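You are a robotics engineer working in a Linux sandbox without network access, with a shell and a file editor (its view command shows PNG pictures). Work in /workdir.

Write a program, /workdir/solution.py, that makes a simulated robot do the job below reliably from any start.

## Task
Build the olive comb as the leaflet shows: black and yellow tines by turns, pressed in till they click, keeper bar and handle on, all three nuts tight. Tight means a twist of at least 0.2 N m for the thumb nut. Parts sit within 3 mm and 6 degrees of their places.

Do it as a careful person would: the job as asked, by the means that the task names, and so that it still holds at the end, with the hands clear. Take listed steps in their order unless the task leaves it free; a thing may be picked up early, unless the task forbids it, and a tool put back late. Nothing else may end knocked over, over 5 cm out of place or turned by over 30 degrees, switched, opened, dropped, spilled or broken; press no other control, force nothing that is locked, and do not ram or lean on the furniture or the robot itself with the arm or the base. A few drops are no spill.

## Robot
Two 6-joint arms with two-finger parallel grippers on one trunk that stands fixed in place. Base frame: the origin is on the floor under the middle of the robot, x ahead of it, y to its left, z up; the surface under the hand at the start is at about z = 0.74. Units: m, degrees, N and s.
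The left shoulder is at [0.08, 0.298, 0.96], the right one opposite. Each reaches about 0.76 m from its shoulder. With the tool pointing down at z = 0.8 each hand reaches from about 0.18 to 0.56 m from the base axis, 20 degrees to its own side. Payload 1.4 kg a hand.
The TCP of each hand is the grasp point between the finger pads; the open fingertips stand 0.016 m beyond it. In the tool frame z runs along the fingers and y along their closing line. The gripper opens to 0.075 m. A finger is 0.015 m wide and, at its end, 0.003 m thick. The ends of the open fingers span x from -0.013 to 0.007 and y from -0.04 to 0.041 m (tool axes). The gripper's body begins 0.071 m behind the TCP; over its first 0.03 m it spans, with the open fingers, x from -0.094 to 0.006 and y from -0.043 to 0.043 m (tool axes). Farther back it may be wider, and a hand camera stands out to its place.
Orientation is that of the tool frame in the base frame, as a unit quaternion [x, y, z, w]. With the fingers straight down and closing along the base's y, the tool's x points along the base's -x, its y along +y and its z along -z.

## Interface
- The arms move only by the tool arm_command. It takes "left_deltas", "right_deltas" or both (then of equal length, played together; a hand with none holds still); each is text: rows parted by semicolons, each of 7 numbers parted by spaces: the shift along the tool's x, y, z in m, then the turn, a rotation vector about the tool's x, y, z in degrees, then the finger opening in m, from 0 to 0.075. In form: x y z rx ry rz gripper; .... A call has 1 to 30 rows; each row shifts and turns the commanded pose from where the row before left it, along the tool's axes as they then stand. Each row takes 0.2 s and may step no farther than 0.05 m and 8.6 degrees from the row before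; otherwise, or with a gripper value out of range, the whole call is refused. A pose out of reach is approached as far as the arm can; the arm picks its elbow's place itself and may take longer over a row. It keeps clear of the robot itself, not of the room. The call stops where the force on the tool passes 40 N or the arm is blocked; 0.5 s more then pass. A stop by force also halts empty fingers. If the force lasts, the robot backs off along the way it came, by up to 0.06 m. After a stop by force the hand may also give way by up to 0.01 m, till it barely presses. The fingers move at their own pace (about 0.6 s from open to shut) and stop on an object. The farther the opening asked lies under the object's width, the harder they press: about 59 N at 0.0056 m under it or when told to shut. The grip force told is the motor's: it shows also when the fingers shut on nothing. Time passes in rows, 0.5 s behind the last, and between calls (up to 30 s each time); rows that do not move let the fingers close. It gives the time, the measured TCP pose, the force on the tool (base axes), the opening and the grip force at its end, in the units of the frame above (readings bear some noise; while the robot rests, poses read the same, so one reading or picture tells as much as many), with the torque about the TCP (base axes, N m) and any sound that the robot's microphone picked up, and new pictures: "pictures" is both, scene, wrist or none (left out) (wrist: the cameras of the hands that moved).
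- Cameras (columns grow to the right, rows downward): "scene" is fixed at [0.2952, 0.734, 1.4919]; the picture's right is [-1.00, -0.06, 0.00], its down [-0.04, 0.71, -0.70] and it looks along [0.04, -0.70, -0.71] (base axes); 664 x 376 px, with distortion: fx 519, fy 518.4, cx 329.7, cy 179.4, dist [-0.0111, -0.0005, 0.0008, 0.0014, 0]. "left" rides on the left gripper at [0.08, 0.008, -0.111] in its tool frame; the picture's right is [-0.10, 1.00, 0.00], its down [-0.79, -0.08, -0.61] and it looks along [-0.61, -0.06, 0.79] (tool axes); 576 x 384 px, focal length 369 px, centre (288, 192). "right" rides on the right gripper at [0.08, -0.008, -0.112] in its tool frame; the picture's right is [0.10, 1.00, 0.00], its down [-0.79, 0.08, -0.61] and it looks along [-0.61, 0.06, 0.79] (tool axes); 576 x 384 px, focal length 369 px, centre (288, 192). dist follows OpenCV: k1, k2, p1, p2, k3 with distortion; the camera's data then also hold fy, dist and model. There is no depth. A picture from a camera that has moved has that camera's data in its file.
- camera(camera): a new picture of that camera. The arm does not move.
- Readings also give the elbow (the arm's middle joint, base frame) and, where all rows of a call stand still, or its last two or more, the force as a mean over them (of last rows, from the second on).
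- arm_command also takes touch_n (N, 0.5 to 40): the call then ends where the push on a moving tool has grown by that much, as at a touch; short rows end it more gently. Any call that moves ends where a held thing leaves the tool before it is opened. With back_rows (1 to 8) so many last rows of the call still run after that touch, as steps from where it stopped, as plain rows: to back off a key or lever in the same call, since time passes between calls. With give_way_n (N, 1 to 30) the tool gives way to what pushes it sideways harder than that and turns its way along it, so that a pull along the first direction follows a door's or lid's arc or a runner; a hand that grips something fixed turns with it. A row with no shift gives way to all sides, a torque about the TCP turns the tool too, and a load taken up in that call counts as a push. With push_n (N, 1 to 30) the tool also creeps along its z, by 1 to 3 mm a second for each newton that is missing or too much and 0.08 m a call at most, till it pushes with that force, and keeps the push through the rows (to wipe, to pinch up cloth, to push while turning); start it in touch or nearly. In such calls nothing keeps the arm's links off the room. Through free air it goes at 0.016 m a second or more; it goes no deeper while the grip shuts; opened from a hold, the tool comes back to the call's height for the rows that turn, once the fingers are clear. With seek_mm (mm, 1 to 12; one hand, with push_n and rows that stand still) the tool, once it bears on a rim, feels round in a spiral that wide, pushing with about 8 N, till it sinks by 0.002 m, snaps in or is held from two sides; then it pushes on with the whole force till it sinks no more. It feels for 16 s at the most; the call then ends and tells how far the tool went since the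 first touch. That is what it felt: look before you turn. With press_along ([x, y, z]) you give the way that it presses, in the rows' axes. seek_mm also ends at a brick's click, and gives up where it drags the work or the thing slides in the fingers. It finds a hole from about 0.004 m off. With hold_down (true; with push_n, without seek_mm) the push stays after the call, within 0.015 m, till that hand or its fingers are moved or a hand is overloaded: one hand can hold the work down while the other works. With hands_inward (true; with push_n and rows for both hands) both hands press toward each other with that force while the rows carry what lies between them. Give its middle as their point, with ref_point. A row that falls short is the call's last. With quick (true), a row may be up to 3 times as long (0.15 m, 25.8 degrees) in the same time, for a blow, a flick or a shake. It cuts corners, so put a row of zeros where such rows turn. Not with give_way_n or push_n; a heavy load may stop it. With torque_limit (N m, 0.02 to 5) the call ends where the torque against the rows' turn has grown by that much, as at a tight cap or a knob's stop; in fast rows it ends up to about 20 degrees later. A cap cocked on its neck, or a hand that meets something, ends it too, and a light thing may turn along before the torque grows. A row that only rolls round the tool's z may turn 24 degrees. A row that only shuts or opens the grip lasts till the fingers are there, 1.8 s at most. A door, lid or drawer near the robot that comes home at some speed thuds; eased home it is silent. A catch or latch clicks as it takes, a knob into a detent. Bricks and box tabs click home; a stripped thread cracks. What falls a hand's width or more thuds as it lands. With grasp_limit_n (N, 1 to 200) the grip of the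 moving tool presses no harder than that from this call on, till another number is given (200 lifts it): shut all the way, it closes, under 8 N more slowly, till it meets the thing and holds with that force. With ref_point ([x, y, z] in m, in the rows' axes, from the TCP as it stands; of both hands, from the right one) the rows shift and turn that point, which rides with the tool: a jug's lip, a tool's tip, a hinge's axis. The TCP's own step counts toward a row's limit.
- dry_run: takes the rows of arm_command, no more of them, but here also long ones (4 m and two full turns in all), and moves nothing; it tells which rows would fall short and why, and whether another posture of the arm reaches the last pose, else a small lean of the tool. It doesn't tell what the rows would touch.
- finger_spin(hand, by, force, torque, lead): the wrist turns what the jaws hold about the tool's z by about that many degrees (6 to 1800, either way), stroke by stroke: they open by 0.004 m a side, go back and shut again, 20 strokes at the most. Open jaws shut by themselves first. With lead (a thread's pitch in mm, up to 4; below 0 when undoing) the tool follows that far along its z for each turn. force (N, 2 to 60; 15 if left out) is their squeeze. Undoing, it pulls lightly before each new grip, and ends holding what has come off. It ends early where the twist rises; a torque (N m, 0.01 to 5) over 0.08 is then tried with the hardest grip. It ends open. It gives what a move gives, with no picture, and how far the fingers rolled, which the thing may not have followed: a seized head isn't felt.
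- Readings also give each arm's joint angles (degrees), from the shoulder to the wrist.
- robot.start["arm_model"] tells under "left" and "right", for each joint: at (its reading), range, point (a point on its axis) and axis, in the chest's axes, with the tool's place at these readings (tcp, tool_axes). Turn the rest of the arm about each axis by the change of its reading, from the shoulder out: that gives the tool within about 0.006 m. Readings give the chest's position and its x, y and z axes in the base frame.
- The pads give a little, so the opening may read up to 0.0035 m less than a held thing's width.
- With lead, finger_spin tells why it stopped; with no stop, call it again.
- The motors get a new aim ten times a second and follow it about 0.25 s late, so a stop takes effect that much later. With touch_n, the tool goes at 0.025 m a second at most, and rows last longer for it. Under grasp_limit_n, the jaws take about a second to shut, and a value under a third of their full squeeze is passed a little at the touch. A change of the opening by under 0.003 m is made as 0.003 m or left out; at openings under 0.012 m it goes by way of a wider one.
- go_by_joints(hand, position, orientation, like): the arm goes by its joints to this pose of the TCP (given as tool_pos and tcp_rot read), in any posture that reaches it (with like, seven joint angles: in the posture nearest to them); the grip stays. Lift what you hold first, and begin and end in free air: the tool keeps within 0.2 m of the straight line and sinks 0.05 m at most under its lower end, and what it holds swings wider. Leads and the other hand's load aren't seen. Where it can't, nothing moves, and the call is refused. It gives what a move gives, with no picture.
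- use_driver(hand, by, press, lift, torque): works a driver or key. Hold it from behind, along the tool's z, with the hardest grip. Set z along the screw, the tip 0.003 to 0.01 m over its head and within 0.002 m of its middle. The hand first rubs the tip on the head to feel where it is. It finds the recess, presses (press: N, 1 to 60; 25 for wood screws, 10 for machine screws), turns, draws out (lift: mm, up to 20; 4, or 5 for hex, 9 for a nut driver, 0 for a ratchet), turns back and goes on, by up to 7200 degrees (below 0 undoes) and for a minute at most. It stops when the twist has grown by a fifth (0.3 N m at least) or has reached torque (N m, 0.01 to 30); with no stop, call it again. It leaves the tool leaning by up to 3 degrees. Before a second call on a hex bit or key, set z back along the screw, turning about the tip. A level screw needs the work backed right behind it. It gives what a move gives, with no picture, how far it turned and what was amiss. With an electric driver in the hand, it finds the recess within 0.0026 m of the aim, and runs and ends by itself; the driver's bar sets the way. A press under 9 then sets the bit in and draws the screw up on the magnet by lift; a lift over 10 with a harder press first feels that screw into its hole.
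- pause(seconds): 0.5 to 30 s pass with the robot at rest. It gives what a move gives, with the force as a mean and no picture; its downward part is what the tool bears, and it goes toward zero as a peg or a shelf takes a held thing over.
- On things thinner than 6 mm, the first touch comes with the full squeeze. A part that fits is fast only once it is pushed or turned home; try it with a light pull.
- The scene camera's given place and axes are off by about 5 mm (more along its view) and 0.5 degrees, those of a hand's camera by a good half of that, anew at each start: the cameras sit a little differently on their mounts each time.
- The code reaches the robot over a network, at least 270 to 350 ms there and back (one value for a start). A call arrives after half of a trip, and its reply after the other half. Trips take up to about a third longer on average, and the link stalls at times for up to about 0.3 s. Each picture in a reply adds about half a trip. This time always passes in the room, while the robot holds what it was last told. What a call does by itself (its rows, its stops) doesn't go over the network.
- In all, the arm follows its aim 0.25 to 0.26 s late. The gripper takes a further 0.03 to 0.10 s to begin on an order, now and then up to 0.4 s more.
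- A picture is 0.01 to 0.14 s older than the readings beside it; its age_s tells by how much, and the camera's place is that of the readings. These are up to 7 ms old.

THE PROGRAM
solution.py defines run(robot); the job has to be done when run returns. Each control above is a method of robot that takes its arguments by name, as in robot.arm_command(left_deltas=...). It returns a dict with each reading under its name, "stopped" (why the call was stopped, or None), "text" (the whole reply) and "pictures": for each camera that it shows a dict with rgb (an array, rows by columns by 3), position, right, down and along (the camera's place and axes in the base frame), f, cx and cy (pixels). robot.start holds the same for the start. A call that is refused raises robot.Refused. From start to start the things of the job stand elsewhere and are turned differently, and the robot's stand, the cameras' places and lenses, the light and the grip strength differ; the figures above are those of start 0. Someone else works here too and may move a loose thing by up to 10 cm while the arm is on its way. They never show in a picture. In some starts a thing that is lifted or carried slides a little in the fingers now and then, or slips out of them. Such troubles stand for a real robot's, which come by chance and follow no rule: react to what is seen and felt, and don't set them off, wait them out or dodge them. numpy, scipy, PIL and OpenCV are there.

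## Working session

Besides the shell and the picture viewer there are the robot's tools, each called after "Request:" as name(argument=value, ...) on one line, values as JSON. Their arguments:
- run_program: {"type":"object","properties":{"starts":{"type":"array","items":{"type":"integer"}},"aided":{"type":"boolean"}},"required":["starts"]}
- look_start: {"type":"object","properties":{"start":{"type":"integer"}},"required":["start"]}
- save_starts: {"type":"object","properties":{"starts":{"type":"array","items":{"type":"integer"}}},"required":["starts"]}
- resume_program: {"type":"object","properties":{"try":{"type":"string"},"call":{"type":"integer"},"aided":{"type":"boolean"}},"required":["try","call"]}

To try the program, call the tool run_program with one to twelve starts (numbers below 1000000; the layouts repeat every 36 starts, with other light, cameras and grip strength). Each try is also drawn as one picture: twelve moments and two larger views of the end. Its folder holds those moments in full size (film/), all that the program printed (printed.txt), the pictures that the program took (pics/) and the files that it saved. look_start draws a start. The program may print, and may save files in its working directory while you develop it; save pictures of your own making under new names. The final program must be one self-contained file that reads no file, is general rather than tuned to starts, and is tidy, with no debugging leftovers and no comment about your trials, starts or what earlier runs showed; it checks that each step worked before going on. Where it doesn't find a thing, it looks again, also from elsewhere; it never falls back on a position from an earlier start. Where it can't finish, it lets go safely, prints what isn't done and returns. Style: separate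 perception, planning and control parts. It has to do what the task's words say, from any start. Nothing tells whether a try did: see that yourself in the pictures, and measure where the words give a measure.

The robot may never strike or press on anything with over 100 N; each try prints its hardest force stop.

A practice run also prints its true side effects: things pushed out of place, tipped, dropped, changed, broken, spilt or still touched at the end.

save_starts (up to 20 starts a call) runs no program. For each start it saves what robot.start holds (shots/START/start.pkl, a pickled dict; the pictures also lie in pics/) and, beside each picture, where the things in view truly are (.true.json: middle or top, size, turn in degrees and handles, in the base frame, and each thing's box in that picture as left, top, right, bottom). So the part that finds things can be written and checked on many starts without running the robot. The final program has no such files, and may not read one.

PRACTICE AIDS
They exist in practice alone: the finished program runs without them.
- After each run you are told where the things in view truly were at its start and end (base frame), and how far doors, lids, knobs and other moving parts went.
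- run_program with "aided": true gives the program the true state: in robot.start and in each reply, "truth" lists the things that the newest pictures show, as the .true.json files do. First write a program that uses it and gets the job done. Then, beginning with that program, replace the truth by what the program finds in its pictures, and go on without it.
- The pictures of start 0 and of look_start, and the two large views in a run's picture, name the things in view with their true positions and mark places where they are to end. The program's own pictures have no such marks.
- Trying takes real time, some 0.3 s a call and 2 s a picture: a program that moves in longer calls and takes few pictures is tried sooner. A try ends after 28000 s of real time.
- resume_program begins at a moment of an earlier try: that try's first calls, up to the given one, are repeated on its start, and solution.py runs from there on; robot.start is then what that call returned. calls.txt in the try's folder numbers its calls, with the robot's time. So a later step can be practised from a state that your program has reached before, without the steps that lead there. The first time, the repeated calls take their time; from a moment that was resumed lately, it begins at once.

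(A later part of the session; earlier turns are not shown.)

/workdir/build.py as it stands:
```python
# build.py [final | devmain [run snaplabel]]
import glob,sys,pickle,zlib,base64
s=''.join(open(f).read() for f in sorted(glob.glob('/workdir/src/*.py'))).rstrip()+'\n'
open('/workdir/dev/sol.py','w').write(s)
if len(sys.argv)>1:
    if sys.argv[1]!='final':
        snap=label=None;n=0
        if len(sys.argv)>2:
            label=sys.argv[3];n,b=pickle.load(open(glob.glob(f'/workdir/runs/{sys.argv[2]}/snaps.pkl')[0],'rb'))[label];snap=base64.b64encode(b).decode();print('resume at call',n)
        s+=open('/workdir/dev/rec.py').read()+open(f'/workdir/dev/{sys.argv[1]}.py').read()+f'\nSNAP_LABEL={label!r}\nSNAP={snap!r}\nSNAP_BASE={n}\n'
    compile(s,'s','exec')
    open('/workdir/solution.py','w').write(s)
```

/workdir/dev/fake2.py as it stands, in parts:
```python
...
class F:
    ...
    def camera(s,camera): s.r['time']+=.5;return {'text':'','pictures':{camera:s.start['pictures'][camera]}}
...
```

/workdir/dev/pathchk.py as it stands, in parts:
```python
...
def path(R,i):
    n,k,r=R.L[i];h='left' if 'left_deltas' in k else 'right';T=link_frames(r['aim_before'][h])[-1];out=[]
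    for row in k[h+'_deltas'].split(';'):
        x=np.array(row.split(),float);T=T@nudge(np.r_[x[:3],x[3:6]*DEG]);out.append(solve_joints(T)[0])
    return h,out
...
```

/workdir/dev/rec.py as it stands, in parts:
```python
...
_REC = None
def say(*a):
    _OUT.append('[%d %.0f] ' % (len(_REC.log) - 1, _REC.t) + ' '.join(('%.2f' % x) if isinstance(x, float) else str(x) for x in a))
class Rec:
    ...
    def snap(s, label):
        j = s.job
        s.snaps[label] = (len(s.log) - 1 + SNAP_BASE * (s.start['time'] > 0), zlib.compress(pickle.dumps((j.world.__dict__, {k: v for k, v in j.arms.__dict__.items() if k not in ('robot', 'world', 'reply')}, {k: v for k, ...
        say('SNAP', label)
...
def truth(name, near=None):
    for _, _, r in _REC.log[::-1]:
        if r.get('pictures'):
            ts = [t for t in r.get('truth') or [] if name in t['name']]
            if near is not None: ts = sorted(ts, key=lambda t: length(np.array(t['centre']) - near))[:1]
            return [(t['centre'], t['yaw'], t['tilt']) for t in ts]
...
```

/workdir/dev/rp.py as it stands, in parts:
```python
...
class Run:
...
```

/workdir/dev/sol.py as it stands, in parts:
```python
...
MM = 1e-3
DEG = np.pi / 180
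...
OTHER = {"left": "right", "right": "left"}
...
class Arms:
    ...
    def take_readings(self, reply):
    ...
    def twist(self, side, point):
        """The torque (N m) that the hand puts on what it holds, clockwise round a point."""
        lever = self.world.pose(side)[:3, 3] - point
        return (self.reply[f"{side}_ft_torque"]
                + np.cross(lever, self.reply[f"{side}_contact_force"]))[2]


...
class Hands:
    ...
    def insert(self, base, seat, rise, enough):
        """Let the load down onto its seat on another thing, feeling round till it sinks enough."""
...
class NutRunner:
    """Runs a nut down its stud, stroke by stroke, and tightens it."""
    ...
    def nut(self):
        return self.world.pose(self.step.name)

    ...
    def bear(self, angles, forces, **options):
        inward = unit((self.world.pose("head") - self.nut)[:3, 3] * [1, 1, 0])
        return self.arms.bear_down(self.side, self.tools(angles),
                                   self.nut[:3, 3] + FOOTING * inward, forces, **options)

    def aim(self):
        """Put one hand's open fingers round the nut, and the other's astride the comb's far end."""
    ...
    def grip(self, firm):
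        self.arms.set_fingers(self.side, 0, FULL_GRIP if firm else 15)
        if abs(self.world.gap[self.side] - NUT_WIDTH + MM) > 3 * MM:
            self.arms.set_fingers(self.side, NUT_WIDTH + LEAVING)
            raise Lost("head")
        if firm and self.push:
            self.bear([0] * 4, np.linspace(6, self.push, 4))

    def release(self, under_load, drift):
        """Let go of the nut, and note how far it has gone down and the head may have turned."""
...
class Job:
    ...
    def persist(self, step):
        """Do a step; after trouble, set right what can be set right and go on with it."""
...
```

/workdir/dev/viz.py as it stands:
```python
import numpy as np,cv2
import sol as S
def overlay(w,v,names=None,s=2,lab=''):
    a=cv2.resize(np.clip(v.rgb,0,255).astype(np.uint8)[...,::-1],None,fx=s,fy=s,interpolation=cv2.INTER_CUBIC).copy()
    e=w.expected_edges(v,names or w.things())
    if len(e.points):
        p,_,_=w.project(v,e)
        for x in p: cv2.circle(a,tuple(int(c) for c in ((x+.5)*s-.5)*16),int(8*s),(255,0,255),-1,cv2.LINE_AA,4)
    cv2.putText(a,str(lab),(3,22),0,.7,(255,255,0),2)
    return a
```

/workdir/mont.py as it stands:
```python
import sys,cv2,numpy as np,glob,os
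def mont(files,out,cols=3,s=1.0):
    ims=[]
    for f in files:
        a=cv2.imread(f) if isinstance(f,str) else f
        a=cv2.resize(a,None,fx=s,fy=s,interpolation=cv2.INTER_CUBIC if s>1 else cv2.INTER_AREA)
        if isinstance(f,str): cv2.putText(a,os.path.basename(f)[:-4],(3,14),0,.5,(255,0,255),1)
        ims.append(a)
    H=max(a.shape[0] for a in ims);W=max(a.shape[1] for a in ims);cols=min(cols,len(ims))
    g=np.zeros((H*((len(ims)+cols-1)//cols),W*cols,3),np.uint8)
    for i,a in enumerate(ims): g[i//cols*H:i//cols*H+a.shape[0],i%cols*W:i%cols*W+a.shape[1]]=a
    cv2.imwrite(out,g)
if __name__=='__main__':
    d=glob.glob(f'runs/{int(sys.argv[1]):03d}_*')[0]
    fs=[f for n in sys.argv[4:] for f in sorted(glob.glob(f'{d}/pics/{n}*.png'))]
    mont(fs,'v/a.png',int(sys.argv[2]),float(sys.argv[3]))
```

```bash
cd /workdir && cat > dev/x5.py <<'EOF'
def _wring(self):
    a, w = self.arms, self.world
    def look():
        _REC.camera(camera=self.side)
        n, h = truth('nut', self.nut[:3, 3]), truth('comb head')
        return (int((n[0][1] - h[0][1]) % 360), h[0][1], h[0][2]) if n and h else None
    for k in range(3):
        self.aim()
        self.grip(firm=True)
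        out = [look()]
        ms = []
        for angle in np.arange(4, 50, 4) * DEG:
            self.bear([angle], 0)
            t = [a.twist(self.side, self.nut[:3, 3])]
            a.take_readings(_REC.pause(seconds=3)); t.append(a.twist(self.side, self.nut[:3, 3]))
            ms.append(t[1])
            say('WR', k, round(angle / DEG), '%.2f %.2f' % tuple(t), look(), a.reply[self.side + '_contact_force'], a.reply[self.side + '_ft_torque'], a.reply[OTHER[self.side] + '_contact_force'], '%.1f' % (w.gap[self.side] / MM))
            if np.mean(ms[-2:]) > 0.66: break
        self.release(True, 5)
    return True
NutRunner.wring = _wring
def main(job, rec, label):
    for _ in range(2):
        rec.snap(job.steps[0].name)
        job.persist(job.steps[0]); job.steps.pop(0)
EOF
python build.py x5 021_start45 "nut 2"
```

```text
resume at call 266
```

Request:
resume_program(try="021_start45", call=266, aided=true)

```text
start 45: the program ran to its end; ended at 2240 s after 668 calls; force stops 0; side effects: none; picture: runs/022_start45/film.png
truly, at the start (base frame, m): comb head middle [0.687, 0.165, 0.767], turned 90.0 degrees; keeper bar middle [0.434, -0.16, 0.746], turned -89.0 degrees; comb handle middle [0.545, -0.245, 0.753], turned 178.0 degrees; long tine middle [0.463, 0.341, 0.794], turned -55.0 degrees; long tine middle [0.484, 0.312, 0.794], turned -55.0 degrees; long tine middle [0.505, 0.282, 0.794], turned -55.0 degrees; long tine middle [0.525, 0.253, 0.794], turned -55.0 degrees; long tine middle [0.546, 0.224, 0.794], turned -55.0 degrees; long tine middle [0.567, 0.194, 0.794], turned -55.0 degrees; short tine middle [0.434, 0.299, 0.783], turned -55.0 degrees; short tine middle [0.455, 0.269, 0.783], turned -55.0 degrees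; short tine middle [0.476, 0.24, 0.783], turned -55.0 degrees; short tine middle [0.497, 0.211, 0.783], turned -55.0 degrees; short tine middle [0.517, 0.181, 0.783], turned -55.0 degrees; thumb nut middle [0.672, -0.217, 0.748], turned -94.0 degrees; thumb nut middle [0.604, -0.169, 0.748], turned 55.0 degrees
truly, at the end (base frame, m): comb head middle [0.494, -0.108, 0.767], turned -90.0 degrees; keeper bar middle [0.528, -0.108, 0.774], turned 91.0 degrees; comb handle middle [0.497, -0.378, 0.753], turned -120.0 degrees; long tine middle [0.529, -0.208, 0.803], turned -164.0 degrees; long tine middle [0.529, -0.168, 0.803], turned 1.0 degrees; long tine middle [0.529, -0.128, 0.803], turned 1.0 degrees; long tine middle [0.528, -0.088, 0.803], turned 1.0 degrees; long tine middle [0.528, -0.048, 0.803], turned 1.0 degrees; long tine middle [0.528, -0.008, 0.803], turned 75.0 degrees; short tine middle [0.529, -0.188, 0.792], turned 105.0 degrees; short tine middle [0.529, -0.148, 0.792], turned 136.0 degrees; short tine middle [0.528, -0.108, 0.792], turned 121.0 degrees; short tine middle [0.528, -0.068, 0.792], turned 121.0 degrees; short tine middle [0.528, -0.028, 0.792], turned 121.0 degrees; thumb nut middle [0.53, -0.251, 0.789], turned -100.0 degrees; thumb nut middle [0.631, -0.328, 0.748], turned 65.0 degrees
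^^^^^^^^^^^^
  File "solution.py", line 1644, in plan_arrangement
    raise Trouble(f"the {steps[0].name} cannot be brought to its place")
<run_path>.Trouble: the nut 1 cannot be brought to its place
```

```bash
cd /workdir && grep "WR\|TROUBLE\|PLAN" runs/022_start45/out.txt | cut -c1-170 | head -60
```

```text
[0 680] TROUBLE the nut 2 or its seat is out of reach ['fit']
[0 680]   PLAN (4 ((handle (0.490 -0.385 -120)) (head (0.515 -0.110 -140)) (head (0.510 -0.080 -90)))) cpu 9.53
[219 1239] WR 0 4 0.14 0.15 (157, -93.0, 0) [1.7, 0.6, -0.8] [0.04, -0.06, 0.15] [0.9, 0.7, -0.3] 26.0
[222 1245] WR 0 8 0.23 0.20 (153, -93.0, 0) [2.5, -0.3, 0.2] [0.08, -0.13, 0.2] [-0.1, 0.8, 0.0] 26.0
[225 1250] WR 0 12 0.28 0.24 (149, -93.0, 0) [-0.2, 0.0, 0.5] [0.1, -0.13, 0.24] [0.5, -0.1, -0.3] 26.0
[228 1256] WR 0 16 0.34 0.27 (147, -94.0, 1) [1.5, 0.3, -0.3] [0.12, -0.13, 0.27] [0.1, 0.4, 0.0] 26.0
[231 1261] WR 0 20 0.44 0.34 (143, -94.0, 1) [-1.4, -0.4, -0.4] [0.14, 0.01, 0.33] [0.0, 0.9, 0.3] 26.0
[234 1267] WR 0 24 0.41 0.36 (140, -95.0, 1) [-2.1, -0.3, 0.4] [0.13, 0.03, 0.35] [1.0, -0.6, 0.4] 26.0
[237 1272] WR 0 28 0.42 0.30 (137, -95.0, 2) [1.9, 1.4, -0.3] [0.08, -0.15, 0.32] [-0.4, 0.3, -0.9] 26.0
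[240 1278] WR 0 32 0.73 0.39 (133, -95.0, 2) [0.9, -0.3, 0.3] [0.19, -0.12, 0.39] [0.3, 0.2, 0.4] 26.0
[243 1283] WR 0 36 0.67 0.42 (130, -96.0, 2) [1.3, 0.0, -1.0] [0.19, -0.12, 0.42] [-0.1, 1.1, -0.1] 26.0
[246 1289] WR 0 40 0.60 0.43 (128, -97.0, 2) [1.5, 0.4, 0.0] [0.11, -0.13, 0.44] [0.8, -0.1, -0.8] 26.0
[249 1294] WR 0 44 0.72 0.44 (125, -98.0, 3) [1.5, 0.7, 0.1] [0.05, -0.12, 0.46] [0.4, 0.6, -1.0] 26.0
[252 1300] WR 0 48 0.59 0.50 (123, -98.0, 3) [-0.8, 0.7, 0.0] [0.05, -0.12, 0.51] [-0.1, 0.5, 0.4] 26.0
[262 1323] WR 1 4 0.31 0.31 (122, -96.0, 1) [-2.9, -0.8, -1.7] [0.14, -0.06, 0.31] [0.7, 0.1, -1.0] 26.4
[265 1328] WR 1 8 0.50 0.37 (121, -96.0, 0) [0.4, -1.3, -0.7] [0.19, -0.12, 0.36] [-0.7, -0.5, 0.1] 26.0
[268 1334] WR 1 12 0.38 0.31 (121, -97.0, 0) [3.0, -0.1, -0.1] [0.27, -0.11, 0.31] [0.8, 0.3, -0.6] 26.0
[271 1339] WR 1 16 0.51 0.33 (120, -97.0, 0) [3.2, 0.0, 0.0] [0.22, -0.15, 0.33] [0.3, 1.0, -0.3] 25.7
[274 1345] WR 1 20 0.44 0.38 (119, -97.0, 0) [0.9, -0.1, 0.7] [0.27, -0.17, 0.38] [0.7, -0.3, -1.2] 25.7
[277 1350] WR 1 24 0.55 0.48 (118, -98.0, 0) [2.6, -1.1, 1.2] [0.22, -0.2, 0.47] [-0.8, 0.1, -0.2] 25.7
[280 1356] WR 1 28 0.74 0.48 (117, -99.0, 1) [0.6, 0.3, 0.2] [0.21, -0.24, 0.49] [0.1, 0.5, -0.5] 25.7
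[283 1361] WR 1 32 0.65 0.48 (115, -99.0, 1) [1.3, 0.8, 1.1] [0.27, -0.16, 0.5] [0.7, 0.6, -0.3] 26.0
[286 1367] WR 1 36 0.70 0.46 (113, -99.0, 1) [1.5, -0.5, 0.2] [0.3, -0.18, 0.46] [0.4, 0.3, -1.2] 26.0
[289 1372] WR 1 40 0.50 0.41 (112, -99.0, 1) [0.8, -0.7, 1.2] [0.16, -0.15, 0.4] [-0.5, 0.3, -1.0] 26.0
[292 1378] WR 1 44 0.52 0.37 (112, -99.0, 2) [0.3, -0.7, 2.0] [0.23, -0.21, 0.36] [-0.2, 1.0, -0.9] 25.7
[295 1383] WR 1 48 0.45 0.38 (111, -99.0, 2) [1.0, -0.5, 1.0] [0.17, -0.16, 0.38] [0.3, -0.8, -0.1] 25.7
[300 1398] TROUBLE the head is not where it was ['tighten', '_wring', 'aim', 'reach_for', 'make_sure', 'glance']
[303 1411]   PLAN (4 ((nut 1 (0.415 0.090 0)))) cpu 9.26
[337 1508] WR 0 4 0.19 0.10 (106, -99.0, 0) [3.0, 0.6, 0.0] [-0.04, 0.07, 0.1] [0.4, 0.1, 0.7] 25.7
[340 1514] WR 0 8 0.33 0.20 (104, -100.0, 0) [3.4, -0.9, 0.8] [0.05, -0.15, 0.2] [-0.3, 0.5, 0.2] 25.7
[343 1519] WR 0 12 0.36 0.26 (100, -100.0, 0) [3.8, 0.2, -0.3] [0.09, -0.14, 0.26] [0.0, -0.1, 0.4] 25.7
[346 1525] WR 0 16 0.33 0.26 (97, -100.0, 0) [2.7, 0.1, -1.2] [0.07, -0.16, 0.26] [0.0, 0.4, 0.2] 25.7
[349 1530] WR 0 20 0.31 0.24 (94, -101.0, 0) [3.5, 1.0, -0.3] [0.16, -0.13, 0.25] [-0.4, 0.0, 0.3] 25.7
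[352 1536] WR 0 24 0.42 0.28 (90, -101.0, 0) [0.8, 0.2, 0.8] [0.13, -0.17, 0.28] [-0.1, 0.0, 0.7] 25.7
[355 1541] WR 0 28 0.37 0.26 (87, -101.0, 0) [1.8, 0.3, -0.8] [0.12, -0.23, 0.27] [0.2, -0.3, 0.8] 25.7
[358 1547] WR 0 32 0.43 0.27 (83, -101.0, 0) [1.4, 1.2, -0.3] [0.17, -0.15, 0.28] [0.1, 0.2, 0.3] 25.7
[361 1552] WR 0 36 0.39 0.29 (79, -101.0, 0) [1.9, 0.2, -0.9] [0.2, -0.16, 0.3] [0.2, 0.1, -0.1] 25.7
[364 1558] WR 0 40 0.42 0.31 (77, -102.0, 1) [2.1, 0.7, 0.1] [0.16, -0.18, 0.32] [-0.1, 0.4, 0.0] 25.7
[367 1563] WR 0 44 0.56 0.29 (73, -102.0, 1) [1.7, -0.3, -0.3] [0.19, -0.19, 0.29] [-0.9, 0.1, 0.1] 25.7
[370 1569] WR 0 48 0.46 0.30 (69, -102.0, 1) [2.3, 0.2, 0.8] [0.15, -0.19, 0.31] [-0.3, 0.1, -0.5] 25.7
[374 1580] TROUBLE the head is not where it was ['tighten', '_wring', 'aim', 'reach_for', 'make_sure', 'glance']
[377 1593]   PLAN (4 ((head (0.510 -0.060 -80)))) cpu 7.03
[409 1683] WR 0 4 0.16 0.16 (69, -83.0, 0) [2.8, 0.8, -1.3] [0.06, -0.17, 0.16] [-0.5, 0.7, 0.0] 26.0
[412 1689] WR 0 8 0.45 0.29 (68, -84.0, 1) [3.1, 0.5, 0.1] [0.15, -0.13, 0.29] [-0.7, 1.5, -0.1] 26.0
[415 1694] WR 0 12 0.56 0.33 (66, -85.0, 2) [-4.7, -0.8, -1.9] [0.16, -0.01, 0.32] [-0.6, 0.6, -1.0] 26.0
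[418 1700] WR 0 16 0.50 0.36 (65, -85.0, 2) [2.6, -0.2, -0.4] [0.15, -0.09, 0.36] [0.6, 0.6, 0.5] 25.7
[421 1705] WR 0 20 0.47 0.32 (63, -85.0, 2) [-3.9, 0.3, -1.4] [0.16, -0.04, 0.33] [0.2, -0.2, -0.3] 25.7
[424 1711] WR 0 24 0.49 0.34 (61, -85.0, 2) [2.4, 0.6, 0.5] [0.13, -0.03, 0.34] [-0.6, 0.0, -0.1] 25.7
[427 1716] WR 0 28 0.58 0.39 (59, -86.0, 3) [-1.2, -1.0, -1.2] [0.14, -0.05, 0.38] [-0.3, 0.8, 0.0] 25.7
[430 1722] WR 0 32 0.58 0.42 (56, -86.0, 2) [-3.7, -1.6, -0.2] [0.14, -0.06, 0.4] [-0.5, -0.2, -0.1] 25.7
[433 1727] WR 0 36 0.62 0.36 (51, -85.0, 2) [-2.2, 0.3, -0.5] [0.13, -0.12, 0.37] [-0.3, 0.0, -0.2] 25.7
[436 1733] WR 0 40 0.64 0.43 (47, -85.0, 2) [-2.3, -1.5, -1.0] [0.09, -0.04, 0.41] [0.3, 1.0, -0.1] 25.7
[439 1738] WR 0 44 0.61 0.37 (43, -85.0, 3) [-3.3, -0.9, 1.4] [0.1, -0.09, 0.36] [0.1, 0.5, -0.3] 25.7
[442 1744] WR 0 48 0.63 0.41 (40, -85.0, 2) [2.8, 0.1, -0.1] [0.12, -0.1, 0.41] [-0.2, 0.6, -0.3] 25.7
[446 1755] TROUBLE the head is not where it was ['tighten', '_wring', 'aim', 'reach_for', 'make_sure', 'glance']
[450 1769]   PLAN (4 ((head (0.510 -0.140 -80)))) cpu 6.92
[483 1856] WR 0 4 0.21 0.15 (40, -83.0, 0) [4.0, -0.6, -1.3] [0.07, -0.03, 0.15] [0.0, 0.2, -0.4] 26.0
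[486 1862] WR 0 8 0.41 0.39 (40, -83.0, 0) [3.6, -1.2, 0.0] [0.1, -0.15, 0.38] [-0.7, -0.2, 0.3] 25.7
[489 1867] WR 0 12 0.57 0.50 (39, -84.0, 1) [3.1, -1.0, -0.6] [0.07, -0.11, 0.49] [0.0, -0.4, -0.2] 25.7
[492 1873] WR 0 16 0.73 0.61 (39, -85.0, 1) [3.3, -1.0, 0.0] [0.15, -0.12, 0.6] [-0.5, 0.5, -0.9] 25.7
```

```bash
cd /workdir && cat dev/rp.py && cat > /tmp/q.py <<'EOF'
import sys;sys.path.insert(0,'/workdir/dev')
from rp import *
R=Run('022_start45')
for a,b in ((216,253),(259,296),(334,371)):
    print()
    for i in range(a,b):
        n,kw,r=R.L[i]
        if n=='pause' and (i-a)%6<3: print(i,r['right_joint angles'],r['right_tool_pos'],r['left_tool_pos'],[ (t['centre'],t['tilt']) for t in R.L[i+1][2]['truth'] if 'nut' in t['name'] and t['centre'][2]>.77])
EOF
python /tmp/q.py; python dev/rp.py 022_start45 3 0.9 219 252 262 295 337 370
```

```text
import pickle,glob,zlib,sys,os,numpy as np,cv2,json
sys.path.insert(0,'/workdir');sys.path.insert(0,'/workdir/dev')
from mont import mont
from sol import *
import sol as S
from viz import overlay
np.set_printoptions(precision=2,suppress=True,linewidth=200)
class U(pickle.Unpickler):
    def find_class(s,m,n): return getattr(S,n) if m in('solution','__main__','solx') else super().find_class(m,n)
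def loads(b):
    import io;return U(io.BytesIO(b)).load()
class Run:
    def __init__(s,run):
        s.d=sorted(glob.glob(f'/workdir/runs/{run}*'))[0] if not os.path.isdir(f'/workdir/runs/{run}') else f'/workdir/runs/{run}';s.L=pickle.load(open(s.d+'/log.pkl','rb'))
        s.P=[i for i,(n,k,r) in enumerate(s.L) if r.get('pictures')]
    def pic(s,i,c=None):
        r=s.L[i][2];c=c or list(r['pictures'])[0];p=dict(r['pictures'][c])
        if p['rgb'] is None: p['rgb']=cv2.imread(sorted(glob.glob(f'{s.d}/pics/*_{c}.png'),key=lambda f:int(os.path.basename(f).split('_')[0]))[-sum(1 for k in s.P if k>=i and c in s.L[k][2]['pictures'])])[...,::-1]
        return c,p
    def bgr(s,i,c=None):
        a=np.ascontiguousarray(s.pic(i,c)[1]['rgb'][...,::-1]).copy();cv2.putText(a,str(i),(3,22),0,.7,(255,255,0),2);return a
    def world(s,i):
        w=World.__new__(World);w.__dict__.update(loads(zlib.decompress(s.L[i][2]['world'])));s.read(w,i);return w
    def read(s,w,i):
        a=Arms.__new__(Arms);a.world=w
        while 'left_tool_pos' not in s.L[i][2]: i-=1
        a.take_readings(s.L[i][2])
    def view(s,i,w=None,c=None):
        w=w or s.world(i);c,p=s.pic(i,c);v=View(c,p)
        if c in SIDES: v.hide_fingers(w.mount[c],w.gap[c])
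        v.classify(w.eye(c));return w,v
def show(ims,cols=2,s=1): mont(ims,'/workdir/v/a.png',cols,s)
if __name__=='__main__':
    R=Run(sys.argv[1]);print(R.P);show([R.bgr(int(i)) for i in sys.argv[4:]],int(sys.argv[2]),float(sys.argv[3]))
def snap(run,label):
    n,b=pickle.load(open(f'/workdir/runs/{run}/snaps.pkl','rb'))[label];w,a,j=loads(zlib.decompress(b))[:3];W=World.__new__(World);W.__dict__.update(w);return W,a,j

218 [7.6, 59.0, 0.0, 57.2, 63.4, 88.8, 32.0] [0.5095, -0.2128, 0.8012] [0.5146, 0.0605, 0.7864] [([0.507, -0.213, 0.789], 0)]
224 [7.1, 58.1, 0.0, 59.1, 62.8, 88.7, 38.9] [0.508, -0.2126, 0.8014] [0.5148, 0.0604, 0.7864] [([0.505, -0.212, 0.789], 0)]
230 [6.7, 56.9, 0.0, 61.4, 62.4, 88.6, 46.1] [0.5049, -0.212, 0.8018] [0.5155, 0.0604, 0.7865] [([0.501, -0.211, 0.789], 1)]
236 [6.3, 55.8, 0.0, 63.6, 61.7, 88.5, 53.0] [0.5033, -0.2112, 0.8017] [0.5168, 0.06, 0.7868] [([0.499, -0.21, 0.789], 2)]
242 [6.0, 54.6, 0.0, 65.9, 61.0, 88.6, 60.3] [0.5019, -0.2112, 0.8019] [0.5187, 0.059, 0.787] [([0.497, -0.209, 0.789], 2)]
248 [5.8, 53.0, 0.0, 69.0, 60.2, 88.5, 67.6] [0.498, -0.2105, 0.8021] [0.5204, 0.058, 0.7872] [([0.492, -0.208, 0.79], 3)]

261 [7.9, 57.2, 0.0, 60.6, 62.3, 88.4, 35.2] [0.5016, -0.2082, 0.802] [0.5198, 0.0585, 0.787] [([0.499, -0.208, 0.789], 1)]
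267 [7.5, 56.2, 0.0, 62.8, 61.7, 88.5, 42.2] [0.4989, -0.2079, 0.802] [0.5199, 0.0585, 0.787] [([0.495, -0.207, 0.789], 0)]
273 [7.0, 55.1, 0.0, 64.9, 61.1, 88.3, 49.2] [0.4972, -0.2078, 0.8016] [0.5199, 0.0585, 0.787] [([0.492, -0.205, 0.789], 0)]
279 [6.7, 53.7, 0.0, 67.7, 60.3, 88.0, 56.0] [0.4931, -0.2068, 0.8016] [0.5202, 0.0581, 0.7869] [([0.486, -0.203, 0.789], 1)]
285 [6.3, 52.6, 0.0, 69.8, 59.6, 87.9, 63.8] [0.4931, -0.2062, 0.802] [0.5214, 0.0576, 0.787] [([0.486, -0.201, 0.789], 1)]
291 [5.9, 51.4, 0.0, 71.9, 58.7, 88.0, 71.7] [0.4948, -0.2077, 0.8021] [0.5217, 0.0574, 0.7869] [([0.487, -0.2, 0.789], 2)]

336 [9.2, 53.9, 0.0, 66.5, 59.0, 88.7, 38.8] [0.4929, -0.1985, 0.8036] [0.5272, 0.0744, 0.7887] [([0.49, -0.199, 0.789], 0)]
342 [8.7, 53.0, 0.0, 68.1, 58.3, 88.7, 45.0] [0.4927, -0.1987, 0.8035] [0.5278, 0.0742, 0.7888] [([0.489, -0.198, 0.789], 0)]
348 [8.2, 51.7, 0.0, 70.6, 57.3, 88.7, 52.3] [0.491, -0.1984, 0.8037] [0.5285, 0.0742, 0.7889] [([0.487, -0.198, 0.789], 0)]
354 [7.8, 50.9, 0.0, 72.2, 57.1, 88.6, 59.5] [0.4898, -0.1982, 0.8037] [0.529, 0.0742, 0.7889] [([0.485, -0.197, 0.789], 0)]
360 [7.4, 49.4, 0.0, 75.0, 55.6, 88.5, 67.2] [0.4897, -0.1986, 0.8037] [0.5294, 0.0738, 0.7889] [([0.485, -0.196, 0.789], 0)]
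366 [7.2, 48.3, 0.0, 77.1, 55.1, 88.4, 74.8] [0.4884, -0.1984, 0.8038] [0.5302, 0.0739, 0.7889] [([0.483, -0.195, 0.789], 1)]
[0, 2, 4, 6, 14, 16, 18, 26, 29, 31, 38, 41, 43, 47, 49, 59, 62, 83, 106, 125, 144, 163, 185, 204, 211, 216, 219, 222, 225, 228, 231, 234, 237, 240, 243, 246, 249, 252, 256, 259, 262, 265, 268, 271, 274, 277, 280, 283, 286, 289, 292, 295, 300, 303, 305, 307, 309, 317, 320, 325, 331, 334, 337, 340, 343, 346, 349, 352, 355, 358, 361, 364, 367, 370, 374, 377, 379, 381, 389, 392, 395, 402, 406, 409, 412, 415, 418, 421, 424, 427, 430, 433, 436, 439, 442, 446, 450, 452, 454, 461, 464, 470, 477, 480, 483, 486, 489, 492, 495, 498, 501, 504, 507, 510, 513, 518, 522, 525, 528, 534, 538, 541, 544, 547, 550, 553, 556, 559, 562, 565, 568, 571, 574, 579, 582, 585, 588, 591, 594, 597, 600, 603, 606, 609, 612, 615, 618, 623, 626, 629, 632, 635, 638, 641, 644, 647, 650, 653, 656, 659, 662, 668]
```

View /workdir/v/a.png

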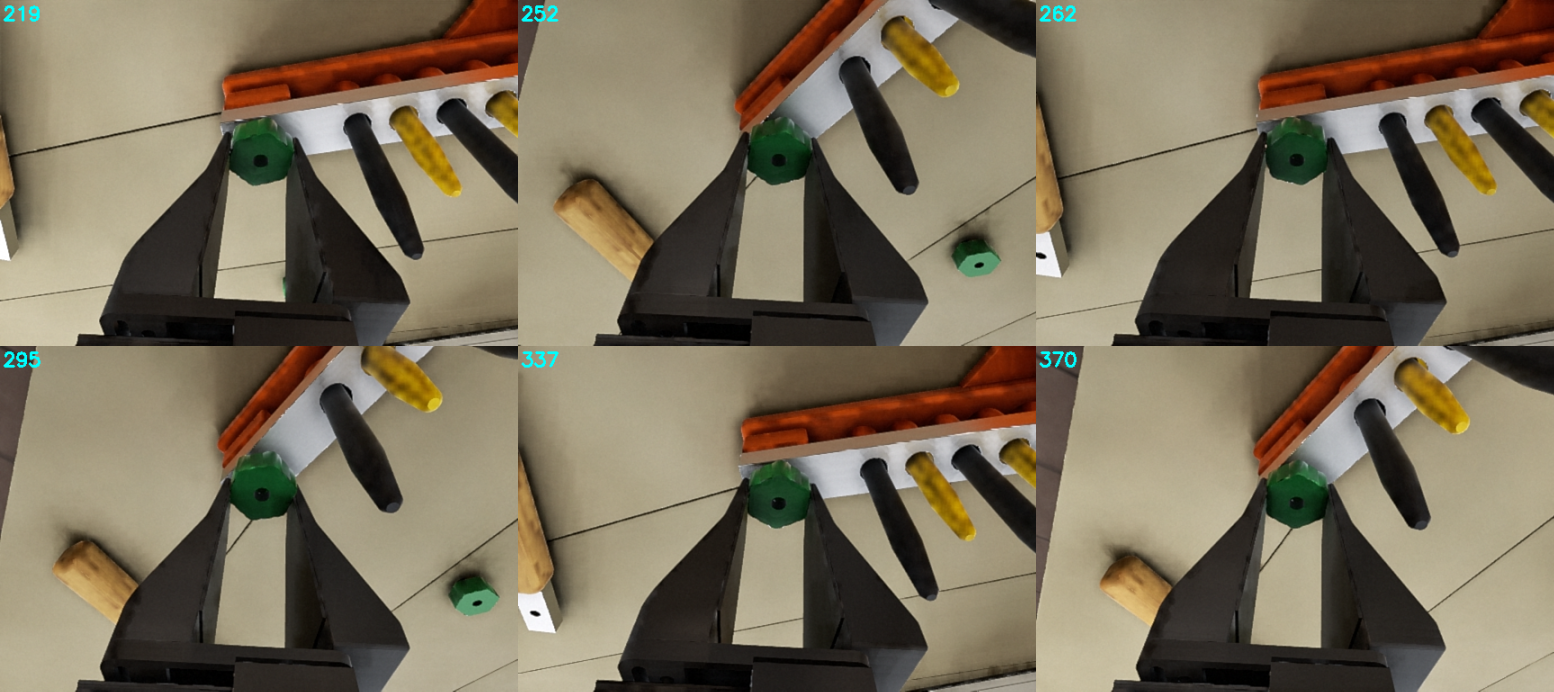

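```bash
cd /workdir && grep "WR\|TROUBLE\|PLAN\|heard" runs/022_start45/out.txt | cut -c1-130 | tail -n +61 | awk '/WR/ {printf "%s:%s/%s%s%s ", $5,$6,$7,$8,$10; next} {print ""; print}' | sed 's/0\././g; s/ 4:/\n4:/g'; grep -m3 "truth\|HEIGHT" runs/022_start45/out.txt; python dev/tight.py 022 | cut -c1-120; grep -n "PITCH\b" src/b_shapes.py | head -3
```

```text
20:.77/.62(38,2) 24:.67/.63(38,2) 28:.57/.53(38,2) 32:.47/.41(38,2) 36:.62/.55(37,2) 40:.73/.66(37,2) 44:.87/.67(37,2) 
[518 1924] TROUBLE the head is not where it was ['tighten', '_wring', 'aim', 'reach_for', 'make_sure', 'glance']

[522 1939]   PLAN (4 ()) cpu 6.16
4:.29/.24(36,0) 8:.54/.38(35,1) 12:.54/.44(33,2) 16:.71/.44(31,2) 20:.64/.45(29,2) 24:.65/.42(26,2) 28:.68/.45(25,2) 32:.54/.41(23,2) 36:.51/.34(22,1) 40:.43/.36(22,2) 44:.49/.39(21,2) 48:.57/.41(19,1)
4:.46/.33(19,0) 8:.64/.39(18,1) 12:.64/.44(17,2) 16:.56/.40(15,1) 20:.51/.35(14,1) 24:.57/.34(14,1) 28:.58/.43(12,1) 32:.76/.48(10,2) 36:.53/.46(9,2) 40:.79/.50(6,2) 44:.93/.49(4,2) 48:.83/.45(2,2)
4:.46/.35(2,0) 8:.58/.34(1,0) 12:.39/.33(1,0) 16:.45/.34(1,0) 20:.59/.39(359,1) 24:.78/.49(358,1) 28:.90/.52(356,2) 32:.68/.51(354,2) 36:.74/.50(352,2) 40:.63/.42(351,2) 44:.53/.37(351,2) 48:.52/.40(350,2) 
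[668 2240] TROUBLE the nut 1 cannot be brought to its place ['arrange', 'plan_arrangement', 'plan_arrangement']

[668 2240] TROUBLE the nut 1 cannot be brought to its place ['arrange', 'plan_arrangement', 'plan_arrangement']

[668 2240] TROUBLE the nut 1 cannot be brought to its place ['arrange', 'plan_arrangement', 'plan_arrangement']

[668 2240] TROUBLE the nut 1 cannot be brought to its place ['arrange', 'plan_arrangement', 'plan_arrangement']

[668 2240] TROUBLE the nut 1 cannot be brought to its place ['arrange', 'plan_arrangement', 'plan_arrangement']

[668 2240] TROUBLE the nut 1 cannot be brought to its place ['arrange', 'plan_arrangement', 'plan_arrangement']

[668 2240] TROUBLE the nut 1 cannot be brought to its place ['arrange', 'plan_arrangement', 'plan_arrangement']

[668 2240] TROUBLE the nut 1 cannot be brought to its place ['arrange', 'plan_arrangement', 'plan_arrangement']

[668 2240] TROUBLE the nut 1 cannot be brought to its place ['arrange', 'plan_arrangement', 'plan_arrangement']

[668 2240] TROUBLE the nut 1 cannot be brought to its place ['arrange', 'plan_arrangement', 'plan_arrangement']

[668 2240] TROUBLE the nut 1 cannot be brought to its place ['arrange', 'plan_arrangement', 'plan_arrangement']

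[668 2240] TROUBLE the nut 1 cannot be brought to its place ['arrange', 'plan_arrangement', 'plan_arrangement']

    t = _time.process_time(); m = _pa(world, steps); say('  PLAN', _short(m[::-1]), 'cpu', _time.process_time() - t); return m
[668 2240]   HEIGHT nut 2 -1.36 34/35 [([0.53, -0.251, 0.789], -100.0, 0)]
45 nut 2 [0, 0, 123, 127, 129, 132, 133, 258, 21, 359, 359, 359, 355, 351, 349, 345, 342, 339, 335, 332, 330, 327, 325, 
20:PITCH = 1 * MM
```

```bash
cd /workdir && cat > /tmp/q.py <<'EOF'
import sys;sys.path.insert(0,'/workdir/dev')
from rp import *
for run,a in (('021_start104',835),('021_start38',790)):
  R=Run(run)
  for i in R.P:
    if i>a: T=R.L[i][2]['truth'];print(i,len(T),[t['yaw'] for t in T if 'head' in t['name']],[ (t['centre'][2],t['yaw']) for t in T if 'nut' in t['name']])
EOF
python /tmp/q.py; tail -2 runs/021_start104/out.txt; grep -n "def hand_shape" -A32 src/b_shapes.py; grep -n "def leaning" -A8 src/*.py; grep -n "def loosen_about" -A14 src/*.py; grep -n "JOINT_LOW =\|JOINT_HIGH =\|JOINT_LOW," src/*.py
```

```text
837 16 [-30.0] [(0.789, 65.0), (0.789, -166.0)]
840 16 [-30.0] [(0.789, 65.0), (0.789, -166.0)]
848 16 [-30.0] [(0.789, 65.0), (0.789, -166.0)]
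866 16 [-32.0] [(0.789, 63.0), (0.789, -168.0)]
885 16 [-32.0] [(0.789, 63.0), (0.789, -168.0)]
903 16 [-32.0] [(0.789, 63.0), (0.789, -168.0)]
922 16 [-32.0] [(0.789, 63.0), (0.789, -168.0)]
941 16 [-33.0] [(0.789, 63.0), (0.789, -168.0)]
965 16 [-33.0] [(0.789, 62.0), (0.789, -168.0)]
972 16 [-30.0] [(0.789, 65.0), (0.789, -166.0)]
988 16 [-29.0] [(0.789, 66.0), (0.789, -165.0)]
796 16 [-61.0] [(0.789, 84.0), (0.789, -147.0)]
816 16 [-61.0] [(0.789, 83.0), (0.789, -147.0)]
836 16 [-61.0] [(0.789, 83.0), (0.789, -147.0)]
859 16 [-61.0] [(0.789, 83.0), (0.789, -148.0)]
885 16 [-61.0] [(0.789, 83.0), (0.789, -148.0)]
892 16 [-60.0] [(0.789, 84.0), (0.789, -147.0)]
908 16 [-60.0] [(0.789, 84.0), (0.789, -147.0)]
[989 2352]     travel r [ 200. -500. 1000.] lean 0 miss [2.4 1.6 4.1] bias [-0.7 -0.2  0.1  0.2  0.9  0.4] [0.6 1.1 1.2 1.9 0.5 0.5] F [1.6, -1.6, 1.3] gap 35.9
[989 2352] real time 3104.66 cpu 174.44 pictures 145
265:def hand_shape(gap_mm, stroke_mm=0):
266-    """Fingers, gripper body, wrist motor and camera, in the tool's frame.
267-
268-    With a stroke, the fingers fill all the room that they pass through as they open by that much.
269-    """
270-    camera = [[(x, y, z) for x, z in ((89, -105), (102, -122), (85, -136), (71, -118))]
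271-              for y in (-20, 20)]
272-    solids = [box(-94, 6, -43, 43, -101, -70), cone(-44, 0, -240, -101, 36, 36),
273-              Solid(*camera, PLAIN), box(-10, 80, -12, 12, -130, -114)]
274-    sections = [(16, -6.5, 3), (-12, -28, 7.5), (-40, -54, 19), (-56, -88, 25), (-70, -88, 28)]
275-    for s in (1, -1):
276-        rings = [rectangle(back, 6.3, s * gap_mm / 2, s * ((gap_mm + stroke_mm) / 2 + thick), z)
277-                 for z, back, thick in sections]
278-        solids += [Solid(a, b, PLAIN) for a, b in itertools.pairwise(rings)]
279-    return Shape(solids)
280-
281-
282-# A finger's outline as its own camera sees it, from the outer flank over the tip to the back edge;
283-# y counts from the pad.
284-FINGER_OUTLINE = np.array([[6.47, 24.6, -54], [6.08, 7.47, -11.91], [6.2, 2.55, 15.32],
285-                           [4.77, 0.26, 15.9], [-7.64, -0.37, 12.4], [-47.34, 1.99, -32.43]]) * MM
286-
287-TINES = {f"{word} tine {i + 1}": colour for word, colour in (("yellow", YELLOW), ("black", BLACK))
288-         for i in range(len(RACK_SLOTS[colour]))}
289-NUTS = ("nut 1", "nut 2", "nut 3")
290-SHAPES = {"head": head_shape(), "rack": rack_shape(), "bar": bar_shape(), "handle": handle_shape(),
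291-          "leaflet": leaflet_shape(), **{name: nut_shape() for name in NUTS},
292-          **{name: tine_shape(colour) for name, colour in TINES.items()}}
293-LYING = {name: shift(z=7.5 * MM) @ turn(y=np.pi / 2 + 4.5 * MM / TINE_HEIGHT[TINES[name]])
294-         if name in TINES else np.eye(4) for name in SHAPES}     # how each thing rests on the table
295-
296-
src/a_geometry.py:196:def leaning(heading, lean, cant=0.0):
src/a_geometry.py-197-    """The tool's orientation when it points down, and ahead by `lean` towards `heading`.
src/a_geometry.py-198-
src/a_geometry.py-199-    The closing line stays level, unless `cant` turns the tool about its own x axis.
src/a_geometry.py-200-    """
src/a_geometry.py-201-    return turn(z=heading) @ turn(y=-lean) @ FINGERS_DOWN @ turn(x=cant)
src/a_geometry.py-202-
src/a_geometry.py-203-
src/c_perception.py:277:    def loosen_about(self, name, frame, deviations):
src/c_perception.py-278-        """Allow for shifts along, and turns about, the axes of a frame in the room."""
src/c_perception.py-279-        slopes = np.linalg.solve(frame_twists(self.pose(name)), frame_twists(frame)) * deviations
src/c_perception.py-280-        self.covariance[np.ix_(self.block[name], self.block[name])] += slopes @ slopes.T
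src/c_perception.py-281-
src/c_perception.py-282-    def jostle(self, name, deviations):
src/c_perception.py-283-        """Allow for shifts and turns of a thing on the table."""
src/c_perception.py-284-        self.loosen_about(name, shift(*self.pose(name)[:3, 3]),
src/c_perception.py-285-                          deviations * [1, 1, 1, 1, 1, name not in NUTS])
src/c_perception.py-286-
src/c_perception.py-287-    def clasp(self, name, side, hold, deviations):
src/c_perception.py-288-        """Let a thing ride in a hand, whose pads centre it and square it to their faces."""
src/c_perception.py-289-        off = self.relative(name, side) @ hold
src/c_perception.py-290-        in_hand = shift(off[0, 3], 0, off[2, 3]) @ turn(y=rotation_vector(off)[1]) @ inverse(hold)
src/c_perception.py-291-        self.put(name, in_hand, parent=side)
src/a_geometry.py:140:JOINT_LOW = np.array([-120, -60, -88, -178, -88, -118]) * DEG
src/a_geometry.py:141:JOINT_HIGH = np.array([120, 118, 85, -2, 88, 118]) * DEG
src/d_planning.py:38:    to_stops = np.minimum(joints - JOINT_LOW, JOINT_HIGH - joints).min(-1)
```

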